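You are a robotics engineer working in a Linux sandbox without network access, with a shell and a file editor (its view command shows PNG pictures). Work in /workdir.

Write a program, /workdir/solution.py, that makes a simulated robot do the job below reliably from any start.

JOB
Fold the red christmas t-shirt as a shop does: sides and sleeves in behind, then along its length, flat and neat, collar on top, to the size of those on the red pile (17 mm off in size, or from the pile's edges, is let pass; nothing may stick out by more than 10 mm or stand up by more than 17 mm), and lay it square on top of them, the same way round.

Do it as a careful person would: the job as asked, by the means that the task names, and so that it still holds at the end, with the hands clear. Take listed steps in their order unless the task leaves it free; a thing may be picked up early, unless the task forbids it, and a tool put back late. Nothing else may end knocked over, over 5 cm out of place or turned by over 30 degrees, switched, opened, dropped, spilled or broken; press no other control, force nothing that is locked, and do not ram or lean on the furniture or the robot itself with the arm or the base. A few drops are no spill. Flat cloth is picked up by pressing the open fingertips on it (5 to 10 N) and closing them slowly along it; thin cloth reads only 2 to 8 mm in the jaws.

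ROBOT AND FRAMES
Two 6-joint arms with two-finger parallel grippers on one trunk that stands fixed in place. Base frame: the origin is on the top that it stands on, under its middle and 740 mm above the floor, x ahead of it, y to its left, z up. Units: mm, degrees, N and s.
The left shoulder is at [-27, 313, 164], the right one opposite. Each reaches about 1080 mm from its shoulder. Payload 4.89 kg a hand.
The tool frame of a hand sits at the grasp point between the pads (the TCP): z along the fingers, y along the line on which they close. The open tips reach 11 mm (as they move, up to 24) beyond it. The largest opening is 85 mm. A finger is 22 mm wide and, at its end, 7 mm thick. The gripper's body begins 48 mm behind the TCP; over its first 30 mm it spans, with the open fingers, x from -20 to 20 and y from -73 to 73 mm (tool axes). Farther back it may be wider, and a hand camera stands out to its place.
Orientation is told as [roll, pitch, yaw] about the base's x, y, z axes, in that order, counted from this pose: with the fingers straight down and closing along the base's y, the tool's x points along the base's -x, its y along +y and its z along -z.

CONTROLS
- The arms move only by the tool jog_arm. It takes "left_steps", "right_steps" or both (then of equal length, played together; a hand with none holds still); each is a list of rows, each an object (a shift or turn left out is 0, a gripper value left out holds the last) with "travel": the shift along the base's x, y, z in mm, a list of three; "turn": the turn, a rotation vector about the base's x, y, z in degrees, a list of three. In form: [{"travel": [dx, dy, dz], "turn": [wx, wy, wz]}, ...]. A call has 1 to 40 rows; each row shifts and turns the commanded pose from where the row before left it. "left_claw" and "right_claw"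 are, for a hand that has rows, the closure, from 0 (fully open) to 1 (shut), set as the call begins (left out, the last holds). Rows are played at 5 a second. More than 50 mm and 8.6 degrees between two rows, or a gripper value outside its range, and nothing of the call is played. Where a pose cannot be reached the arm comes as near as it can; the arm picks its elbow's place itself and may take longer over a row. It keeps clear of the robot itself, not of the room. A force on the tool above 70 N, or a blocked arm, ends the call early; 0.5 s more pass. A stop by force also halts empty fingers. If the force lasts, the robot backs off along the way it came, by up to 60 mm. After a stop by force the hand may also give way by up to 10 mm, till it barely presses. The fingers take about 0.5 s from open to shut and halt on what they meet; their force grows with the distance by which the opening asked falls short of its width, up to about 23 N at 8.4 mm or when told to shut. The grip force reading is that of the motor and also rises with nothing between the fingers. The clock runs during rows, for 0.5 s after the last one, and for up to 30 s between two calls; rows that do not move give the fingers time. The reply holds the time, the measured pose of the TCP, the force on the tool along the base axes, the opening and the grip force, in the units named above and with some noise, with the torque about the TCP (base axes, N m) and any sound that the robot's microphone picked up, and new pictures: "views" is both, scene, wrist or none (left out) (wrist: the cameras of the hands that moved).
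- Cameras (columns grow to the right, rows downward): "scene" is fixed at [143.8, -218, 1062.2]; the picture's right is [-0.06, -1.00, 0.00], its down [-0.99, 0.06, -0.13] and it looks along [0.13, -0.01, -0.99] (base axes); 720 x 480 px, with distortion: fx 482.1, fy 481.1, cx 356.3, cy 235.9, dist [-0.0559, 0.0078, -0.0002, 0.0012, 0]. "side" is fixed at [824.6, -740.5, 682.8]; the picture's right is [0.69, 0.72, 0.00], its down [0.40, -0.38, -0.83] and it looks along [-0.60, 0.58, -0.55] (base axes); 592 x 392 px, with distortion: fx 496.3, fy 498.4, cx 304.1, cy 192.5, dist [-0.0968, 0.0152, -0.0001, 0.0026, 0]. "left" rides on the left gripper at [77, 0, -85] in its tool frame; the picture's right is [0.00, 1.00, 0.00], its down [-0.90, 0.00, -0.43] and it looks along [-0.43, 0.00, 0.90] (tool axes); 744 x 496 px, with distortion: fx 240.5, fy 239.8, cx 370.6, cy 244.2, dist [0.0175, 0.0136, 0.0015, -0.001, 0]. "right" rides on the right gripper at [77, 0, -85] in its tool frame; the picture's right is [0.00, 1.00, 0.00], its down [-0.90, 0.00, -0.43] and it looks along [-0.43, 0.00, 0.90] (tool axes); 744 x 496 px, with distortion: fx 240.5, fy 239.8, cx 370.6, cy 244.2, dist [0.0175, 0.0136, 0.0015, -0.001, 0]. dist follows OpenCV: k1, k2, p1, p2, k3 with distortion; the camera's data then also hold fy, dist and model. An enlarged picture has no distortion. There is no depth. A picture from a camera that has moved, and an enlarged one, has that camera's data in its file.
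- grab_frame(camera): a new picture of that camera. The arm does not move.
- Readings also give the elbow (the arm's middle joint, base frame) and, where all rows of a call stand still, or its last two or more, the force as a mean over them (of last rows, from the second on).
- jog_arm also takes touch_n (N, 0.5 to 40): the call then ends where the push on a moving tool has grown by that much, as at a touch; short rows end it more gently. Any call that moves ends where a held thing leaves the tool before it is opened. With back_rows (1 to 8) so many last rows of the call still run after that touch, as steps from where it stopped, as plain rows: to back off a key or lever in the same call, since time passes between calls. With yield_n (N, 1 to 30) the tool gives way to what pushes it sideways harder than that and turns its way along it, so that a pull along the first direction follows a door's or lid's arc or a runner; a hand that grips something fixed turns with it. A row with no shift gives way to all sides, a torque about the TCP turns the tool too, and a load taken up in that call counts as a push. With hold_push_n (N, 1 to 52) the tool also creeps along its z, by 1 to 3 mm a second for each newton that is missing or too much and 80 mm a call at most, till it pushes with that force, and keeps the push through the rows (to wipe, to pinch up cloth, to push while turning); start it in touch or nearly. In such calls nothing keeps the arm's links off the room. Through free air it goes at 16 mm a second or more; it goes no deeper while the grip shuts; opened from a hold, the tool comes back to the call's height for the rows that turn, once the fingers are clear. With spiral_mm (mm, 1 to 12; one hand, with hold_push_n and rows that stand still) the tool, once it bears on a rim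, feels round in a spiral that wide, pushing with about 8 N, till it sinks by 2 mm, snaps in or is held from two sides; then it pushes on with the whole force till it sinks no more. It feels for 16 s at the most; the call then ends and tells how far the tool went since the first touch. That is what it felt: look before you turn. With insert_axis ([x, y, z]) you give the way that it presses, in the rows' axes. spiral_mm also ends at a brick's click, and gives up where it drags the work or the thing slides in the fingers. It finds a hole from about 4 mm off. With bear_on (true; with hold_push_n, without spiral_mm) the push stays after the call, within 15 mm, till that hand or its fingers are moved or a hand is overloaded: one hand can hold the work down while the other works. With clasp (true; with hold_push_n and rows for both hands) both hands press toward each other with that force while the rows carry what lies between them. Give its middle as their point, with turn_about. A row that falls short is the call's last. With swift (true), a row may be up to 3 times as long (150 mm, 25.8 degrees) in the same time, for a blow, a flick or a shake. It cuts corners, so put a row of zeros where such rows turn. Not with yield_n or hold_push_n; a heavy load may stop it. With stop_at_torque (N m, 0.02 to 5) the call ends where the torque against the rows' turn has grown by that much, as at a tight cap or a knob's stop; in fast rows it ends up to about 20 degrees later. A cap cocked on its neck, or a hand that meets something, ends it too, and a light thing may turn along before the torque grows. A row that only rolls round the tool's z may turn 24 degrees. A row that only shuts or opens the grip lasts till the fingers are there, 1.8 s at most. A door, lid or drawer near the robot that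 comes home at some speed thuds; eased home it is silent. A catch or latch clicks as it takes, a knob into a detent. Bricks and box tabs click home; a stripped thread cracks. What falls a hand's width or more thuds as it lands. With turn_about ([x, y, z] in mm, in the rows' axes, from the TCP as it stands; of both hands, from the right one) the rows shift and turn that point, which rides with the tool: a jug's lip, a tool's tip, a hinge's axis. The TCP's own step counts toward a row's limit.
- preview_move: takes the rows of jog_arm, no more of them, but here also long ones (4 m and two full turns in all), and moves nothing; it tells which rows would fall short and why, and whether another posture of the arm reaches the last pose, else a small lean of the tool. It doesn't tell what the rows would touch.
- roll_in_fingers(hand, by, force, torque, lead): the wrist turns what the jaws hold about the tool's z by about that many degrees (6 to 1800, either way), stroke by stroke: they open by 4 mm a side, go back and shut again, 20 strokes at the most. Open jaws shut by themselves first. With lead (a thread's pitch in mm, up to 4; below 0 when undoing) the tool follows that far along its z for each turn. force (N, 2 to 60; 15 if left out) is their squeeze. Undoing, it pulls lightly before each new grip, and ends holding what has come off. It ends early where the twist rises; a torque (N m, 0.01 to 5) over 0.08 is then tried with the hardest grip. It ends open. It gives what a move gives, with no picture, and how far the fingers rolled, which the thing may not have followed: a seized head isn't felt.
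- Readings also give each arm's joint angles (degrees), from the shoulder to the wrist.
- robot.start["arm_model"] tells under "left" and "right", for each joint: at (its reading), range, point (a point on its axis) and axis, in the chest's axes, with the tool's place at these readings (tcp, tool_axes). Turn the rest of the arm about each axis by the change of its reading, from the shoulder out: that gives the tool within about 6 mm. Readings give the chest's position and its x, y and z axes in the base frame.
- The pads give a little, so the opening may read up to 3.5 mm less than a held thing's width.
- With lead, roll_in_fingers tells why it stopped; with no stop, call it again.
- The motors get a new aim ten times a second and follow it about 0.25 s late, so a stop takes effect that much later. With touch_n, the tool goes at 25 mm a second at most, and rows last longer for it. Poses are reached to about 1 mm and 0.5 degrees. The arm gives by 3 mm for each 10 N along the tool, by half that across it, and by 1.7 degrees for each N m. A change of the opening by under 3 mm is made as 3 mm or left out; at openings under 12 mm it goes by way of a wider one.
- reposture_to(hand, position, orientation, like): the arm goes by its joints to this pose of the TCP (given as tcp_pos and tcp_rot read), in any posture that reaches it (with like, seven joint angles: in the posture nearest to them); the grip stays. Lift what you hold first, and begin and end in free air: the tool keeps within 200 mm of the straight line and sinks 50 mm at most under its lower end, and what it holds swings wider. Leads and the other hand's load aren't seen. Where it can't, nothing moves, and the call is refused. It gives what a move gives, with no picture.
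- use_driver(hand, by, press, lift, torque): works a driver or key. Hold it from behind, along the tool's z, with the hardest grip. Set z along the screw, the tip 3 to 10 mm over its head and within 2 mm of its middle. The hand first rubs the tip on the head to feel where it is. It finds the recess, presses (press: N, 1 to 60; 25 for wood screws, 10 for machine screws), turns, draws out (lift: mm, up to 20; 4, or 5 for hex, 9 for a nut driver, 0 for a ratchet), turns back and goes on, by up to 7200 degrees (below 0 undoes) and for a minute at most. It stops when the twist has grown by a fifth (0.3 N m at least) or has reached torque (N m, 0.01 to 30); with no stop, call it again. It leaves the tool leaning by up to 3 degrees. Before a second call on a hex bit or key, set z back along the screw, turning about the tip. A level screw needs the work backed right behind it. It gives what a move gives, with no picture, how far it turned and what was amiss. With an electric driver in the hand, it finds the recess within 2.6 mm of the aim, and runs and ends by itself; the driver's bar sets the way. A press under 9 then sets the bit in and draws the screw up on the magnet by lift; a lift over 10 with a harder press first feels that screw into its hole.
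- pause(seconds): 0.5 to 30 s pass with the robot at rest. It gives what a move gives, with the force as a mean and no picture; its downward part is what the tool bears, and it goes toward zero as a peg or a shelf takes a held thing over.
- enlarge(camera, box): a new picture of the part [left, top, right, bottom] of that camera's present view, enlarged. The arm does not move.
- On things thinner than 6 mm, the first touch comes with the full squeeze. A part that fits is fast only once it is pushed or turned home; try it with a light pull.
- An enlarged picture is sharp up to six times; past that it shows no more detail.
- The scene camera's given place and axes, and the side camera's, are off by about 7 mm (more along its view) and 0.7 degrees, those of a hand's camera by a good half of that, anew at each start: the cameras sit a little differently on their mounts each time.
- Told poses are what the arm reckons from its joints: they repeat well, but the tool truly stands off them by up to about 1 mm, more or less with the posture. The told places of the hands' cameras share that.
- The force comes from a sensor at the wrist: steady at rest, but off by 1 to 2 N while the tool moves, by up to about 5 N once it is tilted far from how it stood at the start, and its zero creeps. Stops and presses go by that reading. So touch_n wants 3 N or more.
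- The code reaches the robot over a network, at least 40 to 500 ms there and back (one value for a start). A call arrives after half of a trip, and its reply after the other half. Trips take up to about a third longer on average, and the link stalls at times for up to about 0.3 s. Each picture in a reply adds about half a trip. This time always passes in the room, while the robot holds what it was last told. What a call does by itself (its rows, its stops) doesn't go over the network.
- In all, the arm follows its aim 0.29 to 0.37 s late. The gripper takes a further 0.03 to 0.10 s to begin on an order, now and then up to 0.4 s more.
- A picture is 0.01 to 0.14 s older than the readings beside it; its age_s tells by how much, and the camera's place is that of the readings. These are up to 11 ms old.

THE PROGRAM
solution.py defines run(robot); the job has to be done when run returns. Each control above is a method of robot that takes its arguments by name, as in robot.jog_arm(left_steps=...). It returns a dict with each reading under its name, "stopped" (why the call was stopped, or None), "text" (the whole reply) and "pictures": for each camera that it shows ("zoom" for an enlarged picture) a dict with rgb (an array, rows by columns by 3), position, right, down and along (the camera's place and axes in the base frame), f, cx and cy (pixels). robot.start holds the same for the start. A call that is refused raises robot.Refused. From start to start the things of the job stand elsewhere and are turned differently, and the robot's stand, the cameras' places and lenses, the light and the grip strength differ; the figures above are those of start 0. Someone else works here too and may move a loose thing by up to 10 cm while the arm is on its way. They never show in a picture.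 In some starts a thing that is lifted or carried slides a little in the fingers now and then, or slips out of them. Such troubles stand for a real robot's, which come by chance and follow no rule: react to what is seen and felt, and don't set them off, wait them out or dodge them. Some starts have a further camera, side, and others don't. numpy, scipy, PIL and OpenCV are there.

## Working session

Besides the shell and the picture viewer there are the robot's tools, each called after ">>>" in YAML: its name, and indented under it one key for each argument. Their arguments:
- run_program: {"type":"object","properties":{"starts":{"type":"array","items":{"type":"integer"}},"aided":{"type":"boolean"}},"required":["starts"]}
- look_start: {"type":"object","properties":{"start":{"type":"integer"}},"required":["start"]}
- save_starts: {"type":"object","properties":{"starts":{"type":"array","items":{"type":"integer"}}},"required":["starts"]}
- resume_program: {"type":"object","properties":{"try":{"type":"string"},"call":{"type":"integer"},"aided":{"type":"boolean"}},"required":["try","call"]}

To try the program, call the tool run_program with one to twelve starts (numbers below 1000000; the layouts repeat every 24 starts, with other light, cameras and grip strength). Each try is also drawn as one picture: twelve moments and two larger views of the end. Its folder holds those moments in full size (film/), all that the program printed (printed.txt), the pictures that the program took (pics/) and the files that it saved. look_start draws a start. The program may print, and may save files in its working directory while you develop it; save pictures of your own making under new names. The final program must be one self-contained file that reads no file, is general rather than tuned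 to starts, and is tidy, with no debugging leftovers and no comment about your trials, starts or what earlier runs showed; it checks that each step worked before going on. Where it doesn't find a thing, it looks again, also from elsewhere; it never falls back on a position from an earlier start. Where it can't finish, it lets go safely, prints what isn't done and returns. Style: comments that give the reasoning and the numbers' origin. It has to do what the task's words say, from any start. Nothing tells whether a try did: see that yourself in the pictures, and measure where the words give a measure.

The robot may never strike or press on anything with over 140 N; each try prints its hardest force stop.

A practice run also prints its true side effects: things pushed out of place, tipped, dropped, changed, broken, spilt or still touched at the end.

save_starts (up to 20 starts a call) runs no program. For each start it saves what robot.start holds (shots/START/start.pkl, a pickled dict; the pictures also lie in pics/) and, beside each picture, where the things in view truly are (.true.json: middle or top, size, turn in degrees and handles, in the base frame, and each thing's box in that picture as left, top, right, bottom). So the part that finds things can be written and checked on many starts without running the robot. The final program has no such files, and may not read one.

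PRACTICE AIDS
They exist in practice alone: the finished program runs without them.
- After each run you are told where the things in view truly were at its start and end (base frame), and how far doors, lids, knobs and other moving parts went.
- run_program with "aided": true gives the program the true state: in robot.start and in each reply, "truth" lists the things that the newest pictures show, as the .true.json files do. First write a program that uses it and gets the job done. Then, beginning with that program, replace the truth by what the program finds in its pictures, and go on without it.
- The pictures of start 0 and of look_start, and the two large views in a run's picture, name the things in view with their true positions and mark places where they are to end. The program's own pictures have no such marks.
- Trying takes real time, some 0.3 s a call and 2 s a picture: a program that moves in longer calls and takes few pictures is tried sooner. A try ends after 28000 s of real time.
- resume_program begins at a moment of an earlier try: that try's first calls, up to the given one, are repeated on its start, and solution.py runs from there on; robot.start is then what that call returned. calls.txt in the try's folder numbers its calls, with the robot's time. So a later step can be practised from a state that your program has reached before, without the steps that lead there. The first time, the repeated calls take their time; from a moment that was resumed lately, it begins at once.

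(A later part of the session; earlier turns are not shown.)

```bash
cd /workdir; ls; wc -l src/*.py solution.py; cat build.sh dry.sh rep.sh; cat src/g_stack.py
```

```text
arm.py
build.sh
coll.py
dbg.py
dry.sh
ds.py
e1.py
e10.py
e11.py
e12.py
e13.py
e14.py
e2.py
e3.py
e4.py
e5.py
e6.py
e7.py
e8.py
e9.py
e_.py
e_033.py
e_033b.py
ed.py
fake.py
fit.pkl
fit0.py
fit1.py
fit2.py
last.sh
lg.py
lib0.py
lib1.py
lib2.py
mont.py
pics
rep.sh
runs
sheet.py
shots
solution.py
solution_024.py
src
src_018
src_020
src_023
src_024
src_027
src_028
src_029
src_030
src_031
src_032
start0
t1.py
t10.py
t11.py
t12.py
t13.py
t14.py
t15.py
t16.py
t17.py
t18.py
t19.py
t2.py
t20.py
t21.py
t22.py
t23.py
t24.py
t25.py
t26.py
t27.py
t28.py
t29.py
t3.py
t31.py
t32.py
t33.py
t34.py
t35.py
t36.py
t37.py
t38.py
t39.py
t4.py
t40.py
t5.py
t6.py
t7.py
t8.py
t9.py
tr.sh
util.py
v
    50 src/a_head.py
   208 src/b_arm.py
   338 src/c_move.py
   322 src/d_see.py
    57 src/dev.py
   175 src/e_table.py
   301 src/f_spread.py
   300 src/g_fold.py
   249 src/g_stack.py
    54 src/h_job.py
     1 src/par.py
     7 src/z_dev.py
  2086 solution.py
  4148 total
cd /workdir/src; for f in a_head.py b_arm.py c_move.py d_see.py dev.py par.py e_table.py f_spread.py g_fold.py g_stack.py h_job.py z_dev.py; do cat $f; echo; echo; done > ../solution.py
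for k in "$@"; do echo $k; done | OMP_NUM_THREADS=1 xargs -P2 -I{} python3 t2.py {} 2>&1 | grep -E "^(    . carry|[0-9]+ t|EXC|Trou|  File|[A-Za-z]+Error)" | cut -c1-400
r=$1; shift; for k in "$@"; do echo "== $k"; grep -E "^(${PAT:-strip|packet|behind|inspect|TRUTH|nudge|TROUBLE|EXC})" runs/${r}_start$k/log.txt | sed -E 's/^(strip [^]]*\]).*/\1/; s/^(packet [^]]*\] [^]]*\] [^]]*\]).*/\1/; s/ pile err.*//; s/^(TROUBLE.{50}).*/\1/' | cut -c1-150; done
# ---------------------------------------------------------------------------
# Stacking
# ---------------------------------------------------------------------------

TOUCHING = (0, 0, 0, 8, 10, 40)
BOTH_HALVES = 5.0               # the packet's halves together read more in the jaws; one alone reads less
TREE_W = -57.0                  # the tree's place on the pile at which the collar is flush with the one below


class Stacker:
    """Lays the folded packet on the pile. It lies face down, its hem's half on
    top; `model` is the outline of the strip that it was folded from."""

    def __init__(self, table, frame, model):
        self.table, self.arms, self.frame, self.model = table, table.arms, frame, model
        self.sight = self.size = self.sides = None

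    def measure(self):
        """Find the packet's frame, its size, and the sides of its collar's half."""
        table, model = self.table, self.model
        self.sight = sight = table.shirt(self.frame(0, 115), 250, 14.0)
        box = Box(sight.outline, self.frame.axis)
        self.frame, self.size = Frame(box(0, -box.size[1] / 2), box.axis), box.size
        over = box.size - table.pile.size
        # The hem's half may lie a little askew and hide the sides of the other.
        top = model[:, 1].max()
        found, share = sight.find(model, model[:, 1] > top - 45, Frame(self.frame(0, box.size[1] - top), box.axis))
        u = self.frame.local(found(*model[np.abs(model[:, 1] - top + 55) < 12].T))[:, 0]
        self.sides = np.array([-edge(sight, self.frame, -1, [box.size[1] - 55])[0], edge(sight, self.frame, 1, [box.size[1] - 55])[0]])
        log("packet", box.size, self.sides, share, np.array([u.min(), u.max()]), *(edge(sight, self.frame, s, np.arange(10, 200, 32)) for s in (-1, 1)))  # DEV
        snap("packet", sight.view, 14.0, box.origin, 160, [], [(p, (0, 255, 0)) for p in found(*model[model[:, 1] > top - 75].T)])  # DEV
        side_zoom(self.arms, "packet", self.frame(0, 115), 150)  # DEV
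        if share > 0.5:
            self.sides = np.array([max(self.sides[0], u.min()), min(self.sides[1], u.max())])
        # The pile's rounded edges make it look 8 mm smaller than it is, and this
        # packet will lose some of its length when it is turned over.
        leeway = 2 * self.arms.leeway()
        if np.any(np.abs(over - (7, 13)) > np.array([9, 23]) + leeway) or np.ptp(self.sides) < box.size[0] - 35 - leeway:
            raise Trouble("the packet is not of the pile's size")

    def lay(self, deeper):
        """Turn the packet over on to the pile, from where both its corners are in easy reach."""
        table, far = self.table, np.sign(self.frame.right[0])
        self.measure()
        beyond = self.frame(self.sides - (-20, 20), self.size[1])[:, 0].max() - min(table.reach + 4, table.wall - 110)
        if beyond > 0:
            goal = Frame(self.frame(-far * (beyond + 10), 0), self.frame.axis)
            self.frame = slide(self.arms, self.frame, goal, -40 * far, np.array([45.0, 175.0]))
            self.measure()
        self.carry(deeper)

    def way(self, inset, deeper, early):
        """The hands' way from the packet to the pile, and their opening. They hold it
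        `inset` from its sides, and let it down `early` mm farther back than usual."""
        table, pile, frame = self.table, self.table.pile, self.frame
        columns = self.sides + (inset, -inset)
        fold, shoulder = ends(frame.local(self.sight.outline), columns)
        # The hem ends where the strip's length runs out; the fold's bend takes 22 mm of it.
        hem = fold + np.ptp(ends(self.model, columns), axis=0) - (shoulder - fold) - 22
        # One finger stands on the table 7 mm off the shoulder, the other 22 mm inside the hem.
        gap = np.clip((shoulder - hem).max() + 7 + 22, 58, 66) + deeper
        held = shoulder + 7 - gap
        log("   holds", fold, shoulder, hem, float(gap))  # DEV
        turn, yaw = wrap(angle(-pile.axis) - angle(frame.axis)), closing(frame.axis)
        top, back = table.top + 7, -pile.size[1] / 2
        way = [both(frame(columns, held + gap / 2), 0, yaw, 8 * frame.axis, PINCHING)]
        way += [both(frame(columns, w), z, yaw, give=give) for w, z, give in (
            (held - 30, 75, HOLDING), (held - 75, 150, ALOFT), (held - 120, top + 200, ALOFT))]
        way += [both(spanning((frame(0, 60) + pile(0, back - 25)) / 2, angle(frame.right) + turn / 2, np.ptp(columns)),
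                     top + 200, yaw + turn / 2, give=ALOFT)]
        # The packet hangs about 150 mm deep. Its fold is let down behind the pile's edge, and
        # the hands draw it taut over that edge. A corner that is held farther from the fold goes
        # higher while it hangs and farther once it lies; its jaws take up two thirds of that.
        longer = (held - held.mean()) / 3
        way += [both(pile(-1.03 * columns, back + w + lying * longer), top + z + (1 - lying) * longer, yaw + turn, give=give)
                for w, z, lying, give in ((-18 - early, 195, 0, ALOFT), (-14 - early, 138, 0, TOUCHING),
                                          (26 - early / 2, 120, 0.3, TOUCHING), (85, 80, 0.7, ALOFT), (138, 22, 1, HOLDING))]
        return way, gap

    def plan(self, deeper):
        """A way that the robot's own check passes, and how early it lets the packet down. Beside
        an arm's base there is little room; the hands may have to be nearer together and farther on."""
        # Where the collar goes towards the robot, the wrists may have to lean back.
        # That swings the packet forwards, so the hands start farther back.
        arms, usual = self.arms, 35 * max(-self.table.pile.axis[0], 0)
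        for inset, margin, later in ((19, 14, 0), (19, 14, 12), (30, 14, 12), (19, 26, 12), (30, 26, 24), (30, 40, 24)):
            way, gap = self.way(inset, deeper, usual - later)
            choices = [choice for leaning in ("out", "across", "behind")
                       for choice in arms.choices(way, gap, None, True, margin, leaning)]
            for choice, more in itertools.product(sorted(choices, key=lambda c: c.cost)[:3], (0, 8, 18)):
                if more:
                    choice.way[..., :6] = make_room(choice.way, [gap, gap], arms.walls, False, margin + more)[0]
                with contextlib.suppress(Trouble):
                    if arms.in_reach([*arms.approach(choice), *choice.way[1:, :, :6]]):
                        log("carry", inset, margin, later, more, int(choice.cost), *[f.local(f.origin + choice.way[k, :, 4:6]).round().astype(int).tolist() for k, f in ((0, Frame((0, 0), -self.frame.axis)), (6, self.table.pile), (7, self.table.pile), (8, self.table.pile), (9, self.table.pile))], choice.way[6:8, :, 3].ravel())  # DEV
                        return choice, usual - later
        raise Trouble("there is no free way to the pile")

    def pick_up(self, choice):
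        """Take the packet by its corners at the collar, through both its halves, so that it hangs closed."""
        arms, axis, way = self.arms, self.frame.axis, choice.way[:, :, :6].copy()
        arms.press(choice, 0, 8.5)
        # A torque about the fingertips tells that the outer one has not yet come down on the table.
        for _ in range(2):
            target, high = arms.poses.copy(), [arms.reading(h, "wrist_torque")[:2] @ self.frame.right < -0.05 for h in (0, 1)]
            log("   torque", [np.round(arms.reading(h, "wrist_torque")[:2] @ self.frame.right, 2) for h in (0, 1)])  # DEV
            if not any(high):
                break
            target[high, 4:] += 3 * axis
            arms.play([target])
        arms.sweep(choice.hands, choice.gap, -axis)
        way[0], first = arms.poses, [arms.reading(h, "finger_gap").item() for h in (0, 1)]
        if arms.holds(BOTH_HALVES):
            arms.play(way[1:2], step=25, rest=2)
        log("behind", first, [arms.reading(h, "finger_gap").item() for h in (0, 1)], int(choice.gap))  # DEV
        if not arms.holds(BOTH_HALVES):
            arms.play([way[0] + (0, 0, 16, 0, 0, 0)], step=25)
            arms.release(60 * axis)
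            raise Missed("the fingers caught only one half of the packet")

    def carry(self, deeper):
        """Lay the packet face up on the pile, fold first."""
        arms, pile, (choice, early) = self.arms, self.table.pile, self.plan(deeper)
        way = choice.way.copy()
        way[-1, :, 2] += [lowest(pose, 0) for pose in way[-1]]
        self.pick_up(choice)
        arms.play(way[2:5, :, :6], step=35)
        arms.check_hold(BOTH_HALVES - 1.7)
        # Leaning wrists swing the fold by about 0.7 mm a degree, by less once they lean far.
        # Now that their lean is known, the hands make up for it, as far as there is room behind.
        pinches = heading(way[7, :, 3])
        aside = 0.65 * np.mean((pinches @ pile.right) * (pinches * way[7, :, 4:6]).sum(1))
        swing = np.interp(np.mean(way[7, :, 4:6] @ pile.axis), (-30, 15, 50), (36, 0, -12))
        ahead = np.clip(early - swing, -10, 20)
        log("aside", float(aside), float(ahead))  # DEV
        mended = way[5:].copy()
        mended[..., :2] += (np.outer((1, 1, 1, 0.5, 0), aside * pile.right)
                            + np.outer((1, 1, 0.5, 0, 0), ahead * pile.axis))[:, None]
        poses = way[5:, :, :6]
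        with contextlib.suppress(Trouble):
            poses = arms.plan(dict(enumerate(zip(*mended))))[0]
        arms.play(poses[:1], step=35, rest=2)
        arms.check_hold(BOTH_HALVES - 1.7)
        arms.play(poses[1:], step=25, rest=1)
        side_zoom(arms, "held", (*pile.origin, 50), 150)  # DEV
        # The held edges stand between the jaws; a stroke just above the packet lays them down.
        arms.release(55 * pile.axis, 30, rise=10)


class Inspection:
    """How the shirt lies on the pile, as seen from straight above."""

    def __init__(self, table):
        pile, z = table.pile, table.top + 14
        view = table.look(pile.origin + (10, 0), 300)
        loops = outlines(view.red(z), 3000)
        if not loops:
            raise Trouble("the pile is not to be seen")
        self.outline = pile.local(max(loops, key=lambda loop: depth_in(loop, pile.origin)))
        # How far each place of the outline lies beyond the pile's left, back, right and front edge.
        self.beyond = np.c_[-self.outline, self.outline] - np.tile(pile.size / 2, 2)
        self.excess = self.beyond.max(0)
        # Behind a packet that lies too far forward, the pile's own tree may show too.
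        trees = [pile.local(tree) for tree in view.trees(table.top + 22) if pile.distance(tree) < 30]
        self.tree = max(trees, key=lambda tree: tree[1], default=None)
        log("inspect", self.excess, np.array(trees), float(self.flaw()), float(self.askew()), np.array(self.bulge()))  # DEV
        snap("final", view, z, pile.origin, 160, [pile.corners(4)])  # DEV
        log_truth(table)  # DEV
        save_final(table, view)  # DEV

    def flaw(self):
        """By how many mm the worst measure is past its limit; below 0 if all is well.
        The pile looks 4 mm smaller all round than it is, and 10 mm may stick out. Red on
        red shows no edge that falls short. But the packet's width is known, the tree
        stands for the collar, and the fold has to show behind the pile."""
        if self.tree is None:
            return np.inf
        (u, w), back = self.tree - (0, TREE_W), self.excess[1]
        return max(self.excess.max() - 14, abs(u) - 26, -w - 12, -back, -6 - w - back)

    def askew(self):
        """By how much the fold sticks out more on the right than on the left."""
        left, right = (self.beyond[side * self.outline[:, 0] > 45, 1].max(initial=0) for side in (-1, 1))
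        return right - left

    def bulge(self):
        """The side (-1 or 1) that sticks out more, the w at which it does, and
        by how much it exceeds the other side there, or else what does no harm."""
        k = 0 if self.excess[0] > self.excess[2] else 2
        w = self.outline[self.beyond[:, k].argmax(), 1]
        return k - 1, w, self.excess[k] - self.beyond[np.abs(self.outline[:, 1] - w) < 50, 2 - k].max(initial=7)


def nudge(table, start, shift=(0, 0), turn=0.0, force=3.0, gap=OPEN):
    """Set the open fingertips lightly on the shirt on the pile, and move them along it."""
    arms, pile = table.arms, table.pile
    log("drag", np.array(start, float), np.array(shift, float), float(turn))  # DEV
    way = [[at(pile(*place), table.top, closing(pile.right) + yaw, give=(0, 0, 0, 10, 20, 3))]
           for place, yaw in ((start, 0), (np.add(start, shift), turn))]
    with contextlib.suppress(Trouble):
        drag(arms, arms.choose(way, gap), 20, force)


def next_pull(seen, slack):
    """The pull that the shirt on the pile needs most, as nudge takes it; or None
    if it lies within `slack` mm of where it should."""
    if seen.tree is None:
        return None
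    w, (_, back, _, front), (side, row, aside) = seen.tree[1] - TREE_W, seen.excess, seen.bulge()
    # The fold rolls along by a third of the upper half's way. It is drawn in as far
    # as the collar has room, but can't be drawn back once it is out of sight.
    ahead = min(-w, 2.5 * back) if w > -12 else -w
    ahead = max(ahead, min(3 * (back - 8), 11 - front, 16 - w))
    # Cloth follows only a pull, so it is taken at the end towards which it has to go.
    # It follows by half of the way or more, so it is brought up in several pulls.
    if ahead > 20 or (ahead > slack >= aside):
        return (np.clip(1.5 * seen.askew(), -25, 25), seen.tree[1] + 105), (0, min(5 + 1.15 * ahead, 45)), 0
    if aside > slack:
        return ((12 * side, np.clip(row, -72, 55)), (-side * min(8 + 1.6 * aside, 28), 0),
                np.clip(0.3 * seen.askew(), -6, 6))
    if front > max(back + 2, slack + 6):
        return seen.tree - (0, 15), (0, -front), 0
    return None


def square_up(table):
    """Turning the packet over has left its upper half short, the collar curled and
    the fold puffed up. Open fingertips put that right; gives the last Inspection."""
    seen = Inspection(table)
    for pulls, slack in ((6, 4), (3, 6)):
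        for _ in range(pulls):
            pull = next_pull(seen, slack)
            if pull is None:
                break
            nudge(table, *pull)
            seen = Inspection(table)
        if seen.tree is None:
            break
        # The collar is patted down, and the fold at its sides and in its middle.
        nudge(table, (0, seen.tree[1] + 148), (0, 4))
        log_truth(table)  # DEV
        nudge(table, (0, -85), force=4.5)
        nudge(table, (0, -82), force=7.0, gap=30)
        seen = Inspection(table)
        if seen.flaw() < 0 or next_pull(seen, 6) is None:
            break
    side_zoom(table.arms, "final", (*table.pile.origin, 50), 150)  # DEV
    log("RESULT", float(seen.flaw()))  # DEV
    return seen
```

```bash
cd /workdir; cat src/h_job.py src/dev.py src/par.py src/z_dev.py src/a_head.py
```

```text
# ---------------------------------------------------------------------------
# The job
# ---------------------------------------------------------------------------

# A try takes about 400 s. A shirt that lies on the pile is not folded anew after
# the first of these times (s), and nothing new is begun after the second.
SETTLE_AFTER, GIVE_UP_AFTER = 1700, 2400


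def attempt(table, spreader, place, chest):
    """Spread, fold and stack the shirt once. Gives how it then lies on the pile."""
    folder = Folder(table, spreader.spread(place, chest))
    stacker = Stacker(table, *persist(folder.fold_length, folder.fold_sides()))
    table.measure_pile()
    persist(stacker.lay)
    return square_up(table)


def work(arms):
    """Try till the shirt lies well. Gives what is still amiss then, or None."""
    table, chest, amiss = None, None, "nothing could be begun"
    for _ in range(12):
        try:
            if table is None:
                table = Table(arms)
                save_table(table)  # DEV
                spreader, place = Spreader(table), table.place(260, 110)
            seen = attempt(table, spreader, place, chest)
            if seen.flaw() < arms.leeway():
                return None
            amiss = "the shirt does not lie square on the pile"
            if arms.time() > SETTLE_AFTER and seen.tree is not None:
                break
            chest = table.pile(0, 50) if seen.tree is None else table.pile(*seen.tree + (0, 105))
        # A picture that shows something unforeseen may upset the arithmetic too;
        # the answer is the same: let go, look again and start over.
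        except Exception as why:
            amiss, chest = str(why), None
            log("TROUBLE", why, traceback.extract_tb(why.__traceback__)[1:][-4:])  # DEV
            if not isinstance(why, Trouble): log('EXC', traceback.format_exc()[-900:])  # DEV
            place = table.resting_place() if table else np.array([300.0, 0.0])
            arms.set_down(place)
        if arms.time() > GIVE_UP_AFTER:
            break
        print("Starting over:", amiss)
    return amiss


def run(robot):
    arms = Arms(robot)
    amiss = work(arms)
    with contextlib.suppress(Trouble):
        arms.park((0, 1))
    print("Not done: %s." % amiss if amiss else "The shirt lies folded and square on the pile.")
import os, time, traceback, pickle
START=int(os.getcwd().split('start')[-1]) if 'start' in os.getcwd() else 0
LAY=START%24; VAR=START//24
def log(*a):
    f1=lambda x:np.round(np.asarray(x,float),2 if np.abs(x).max()<2 else 0 if np.size(x)>3 and np.abs(x).max()>50 else 1).tolist() if isinstance(x,(np.ndarray,float,np.floating)) and np.size(x) else [f'{q.name}:{q.lineno}' for q in x] if isinstance(x,list) and x and hasattr(x[0],'lineno') else tuple(f1(y) for y in x) if isinstance(x,tuple) else x
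    with open('log.txt','a') as f: print(*[str(f1(x)).replace('.0,',',').replace('.0]',']') for x in a],file=f)
def trace_reply(s):
    l=s.reply; I=lambda v:str([int(round(x)) for x in v]).replace(' ','')
    names=[f.name for f in traceback.extract_stack()[-7:-1] if f.name not in ('play','move','jog','run','job','shift')]
    log('  ','/'.join(names[-2:]),l['time_s'],*[f"| {I(s.poses[k])} F{I(l[h+'_wrist_force'])} {l[h+'_finger_gap']}/{l[h+'_grip_force']:.0f}" for k,h in enumerate(HANDS)])
    ex=[x for x in l['text'].split('\n') if not x.startswith(('left_','right_','chest','time_s','left joints','right joints','stops so','picture')) and 'as much as was asked' not in x]
    if ex and ex!=['']: log('    !',str(ex)[:260])
    if l['time_s']>P['tmax']: raise Done
    global TRUTH
    for t in l.get('truth') or []:
        if 'own_corners' in t and 'christmas' in t['name']: TRUTH=t; log('    T',t.get('own_corners'),t.get('neck'),t.get('lies_open'),t.get('top_z'))
TRUTH={}; COUNT=[0]
def snap(name,view,z,c,half,lines=(),dots=()):
    s=half/200; g=np.stack(np.meshgrid(c[0]+half-s*np.arange(400),c[1]+half-s*np.arange(400),indexing='ij'),-1)
    im=cv2.remap(view.picture['rgb'],*(np.float32(v) for v in view.pixels(g,z)),cv2.INTER_CUBIC)[:,:,::-1].copy()
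    px=lambda p:np.round((np.array(c)+half-p)/s)[...,::-1].astype(np.int32)
    for l in lines: cv2.polylines(im,[px(l)],True,(255,255,0))
    for p,col in dots: cv2.circle(im,tuple(map(int,px(p))),0,col,-1)
    for k,p in enumerate(TRUTH.get('own_corners',[]) if name=='shirt' else []): cv2.circle(im,tuple(map(int,px(np.array(p[:2])))),4,(0,255,255) if k<2 else (255,255,0),-1)
    cv2.putText(im,f"top {TRUTH.get('top_z')}",(300,392),0,.5,(0,255,255),1)
    COUNT[0]+=1; cv2.imwrite(f's{COUNT[0]:02d}_{name}.png',im); log('snap',COUNT[0],name,'top',TRUTH.get('top_z'))
def snap_sight(s):
    o=s.outline; half=max(170,np.ptp(o,axis=0).max()/2+45)
    dots=[(p,(0,255,0) if e<9 else (255,0,0)) for p,e in zip(s.frame(*PATTERN.T),s.off)] if s.frame else []
    snap(s.name,s.view,s.z,(o.min(0)+o.max(0))/2,half,dots=dots+[(p,(0,255,255)) for p in o[~s.seen]])
def side_zoom(A,name,c,half):
    p=SIDE or A.robot.start['pictures'].get('side')
    if p is None: return
    X=np.array([*c,20])[:3]-p['position']; z=X@p['along']
    u=p['cx']+p['f']*(X@p['right'])/z; v=p['cy']+p['f']*(X@p['down'])/z; d=half*p['f']/z; H,W=392,592
    try:
        q=A.robot.enlarge(camera='side',box=[int(max(0,u-d)),int(max(0,v-d*.8)),int(min(W,u+d)),int(min(H,v+d*.8))])
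        COUNT[0]+=1; cv2.imwrite(f's{COUNT[0]:02d}_z{name}.png',q['pictures']['zoom']['rgb'][:,:,::-1])
    except Exception as e: log('zoom',str(e)[:100])
SIDE=None
class Done(BaseException): pass
def save_table(t):
    d={k:v for k,v in t.__dict__.items() if k!='arms'}; d['pile']=(t.pile.corners(),t.pile.axis)
    p=t.arms.robot.start['pictures'].get('side'); d['sidecam']=d.get('sidecam') or (p and {k:v for k,v in p.items() if k!='rgb'})
    pickle.dump(d,open('table.pkl','wb'))
def hand_zoom(A,name):
    side_zoom(A,name,(*A.poses[np.argmax(np.abs(A.poses[:,1])),:2],20),90)
def wrists(A,name,views):
    COUNT[0]+=1; pickle.dump(([v.picture for v in views],A.poses.copy()),open(f'w{COUNT[0]:02d}_{name}.pkl','wb'))
def save_final(table,view):
    COUNT[0]+=1; pickle.dump((view.picture,view.place,view.axes,table.pile.corners(),table.pile.axis,table.top,table.tree),open(f'w{COUNT[0]:02d}_final.pkl','wb'))
def log_truth(table):
    T=table.arms.robot.grab_frame(camera="scene").get("truth") or []
    s=[t for t in T if 'christmas' in t['name']]; p=sorted([t for t in T if 'folded' in t['name']],key=lambda t:-t['centre'][2])
    if s and p:
        f=Frame(p[0]['centre'][:2],heading(p[0]['yaw']+90.)); c=f.local(np.array(s[0]['corners'],float)[:,:2])
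        log("TRUTH corners",c,"thick",s[0]['top_z']-42,"neck",f.local(np.array(s[0]['neck'][:2],float)),"pile err",f.local(table.pile.origin),float(wrap(angle(table.pile.axis)-angle(f.axis))))
P=dict(tmax=1100)
_run=run
def run(robot):
    t0=time.time(); c0=time.process_time()
    try: _run(robot)
    except Done: pass
    except Exception as e: log('EXC',traceback.format_exc()[-900:]); print('EXC',str(e)[:150])
    log('real',time.time()-t0,time.process_time()-c0)
import contextlib
import itertools
from collections import namedtuple

import cv2
import numpy as np
from scipy import ndimage, optimize, spatial, stats
from scipy.spatial.transform import Rotation

HANDS = ("left", "right")
UP = np.array([0.0, 0.0, 1.0])


class Trouble(Exception):
    """A step did not work; the caller looks again and decides anew."""


class Missed(Trouble):
    """The fingers caught no cloth and have left it as it lay."""


class Unseen(Trouble):
    """The shirt is nowhere on the table."""


def unit(v):
    v = np.asarray(v, float)
    return v / (np.linalg.norm(v, axis=-1, keepdims=True) + 1e-9)


def heading(degrees):
    return np.stack([np.cos(np.radians(degrees)), np.sin(np.radians(degrees))], -1)


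def angle(v):
    return np.degrees(np.arctan2(v[..., 1], v[..., 0]))


def wrap(degrees):
    return (degrees + 180) % 360 - 180


def across(v):
    """v turned a quarter turn anticlockwise."""
    return np.stack([-v[..., 1], v[..., 0]], -1)


def length(v):
    return np.linalg.norm(v, axis=-1)
```

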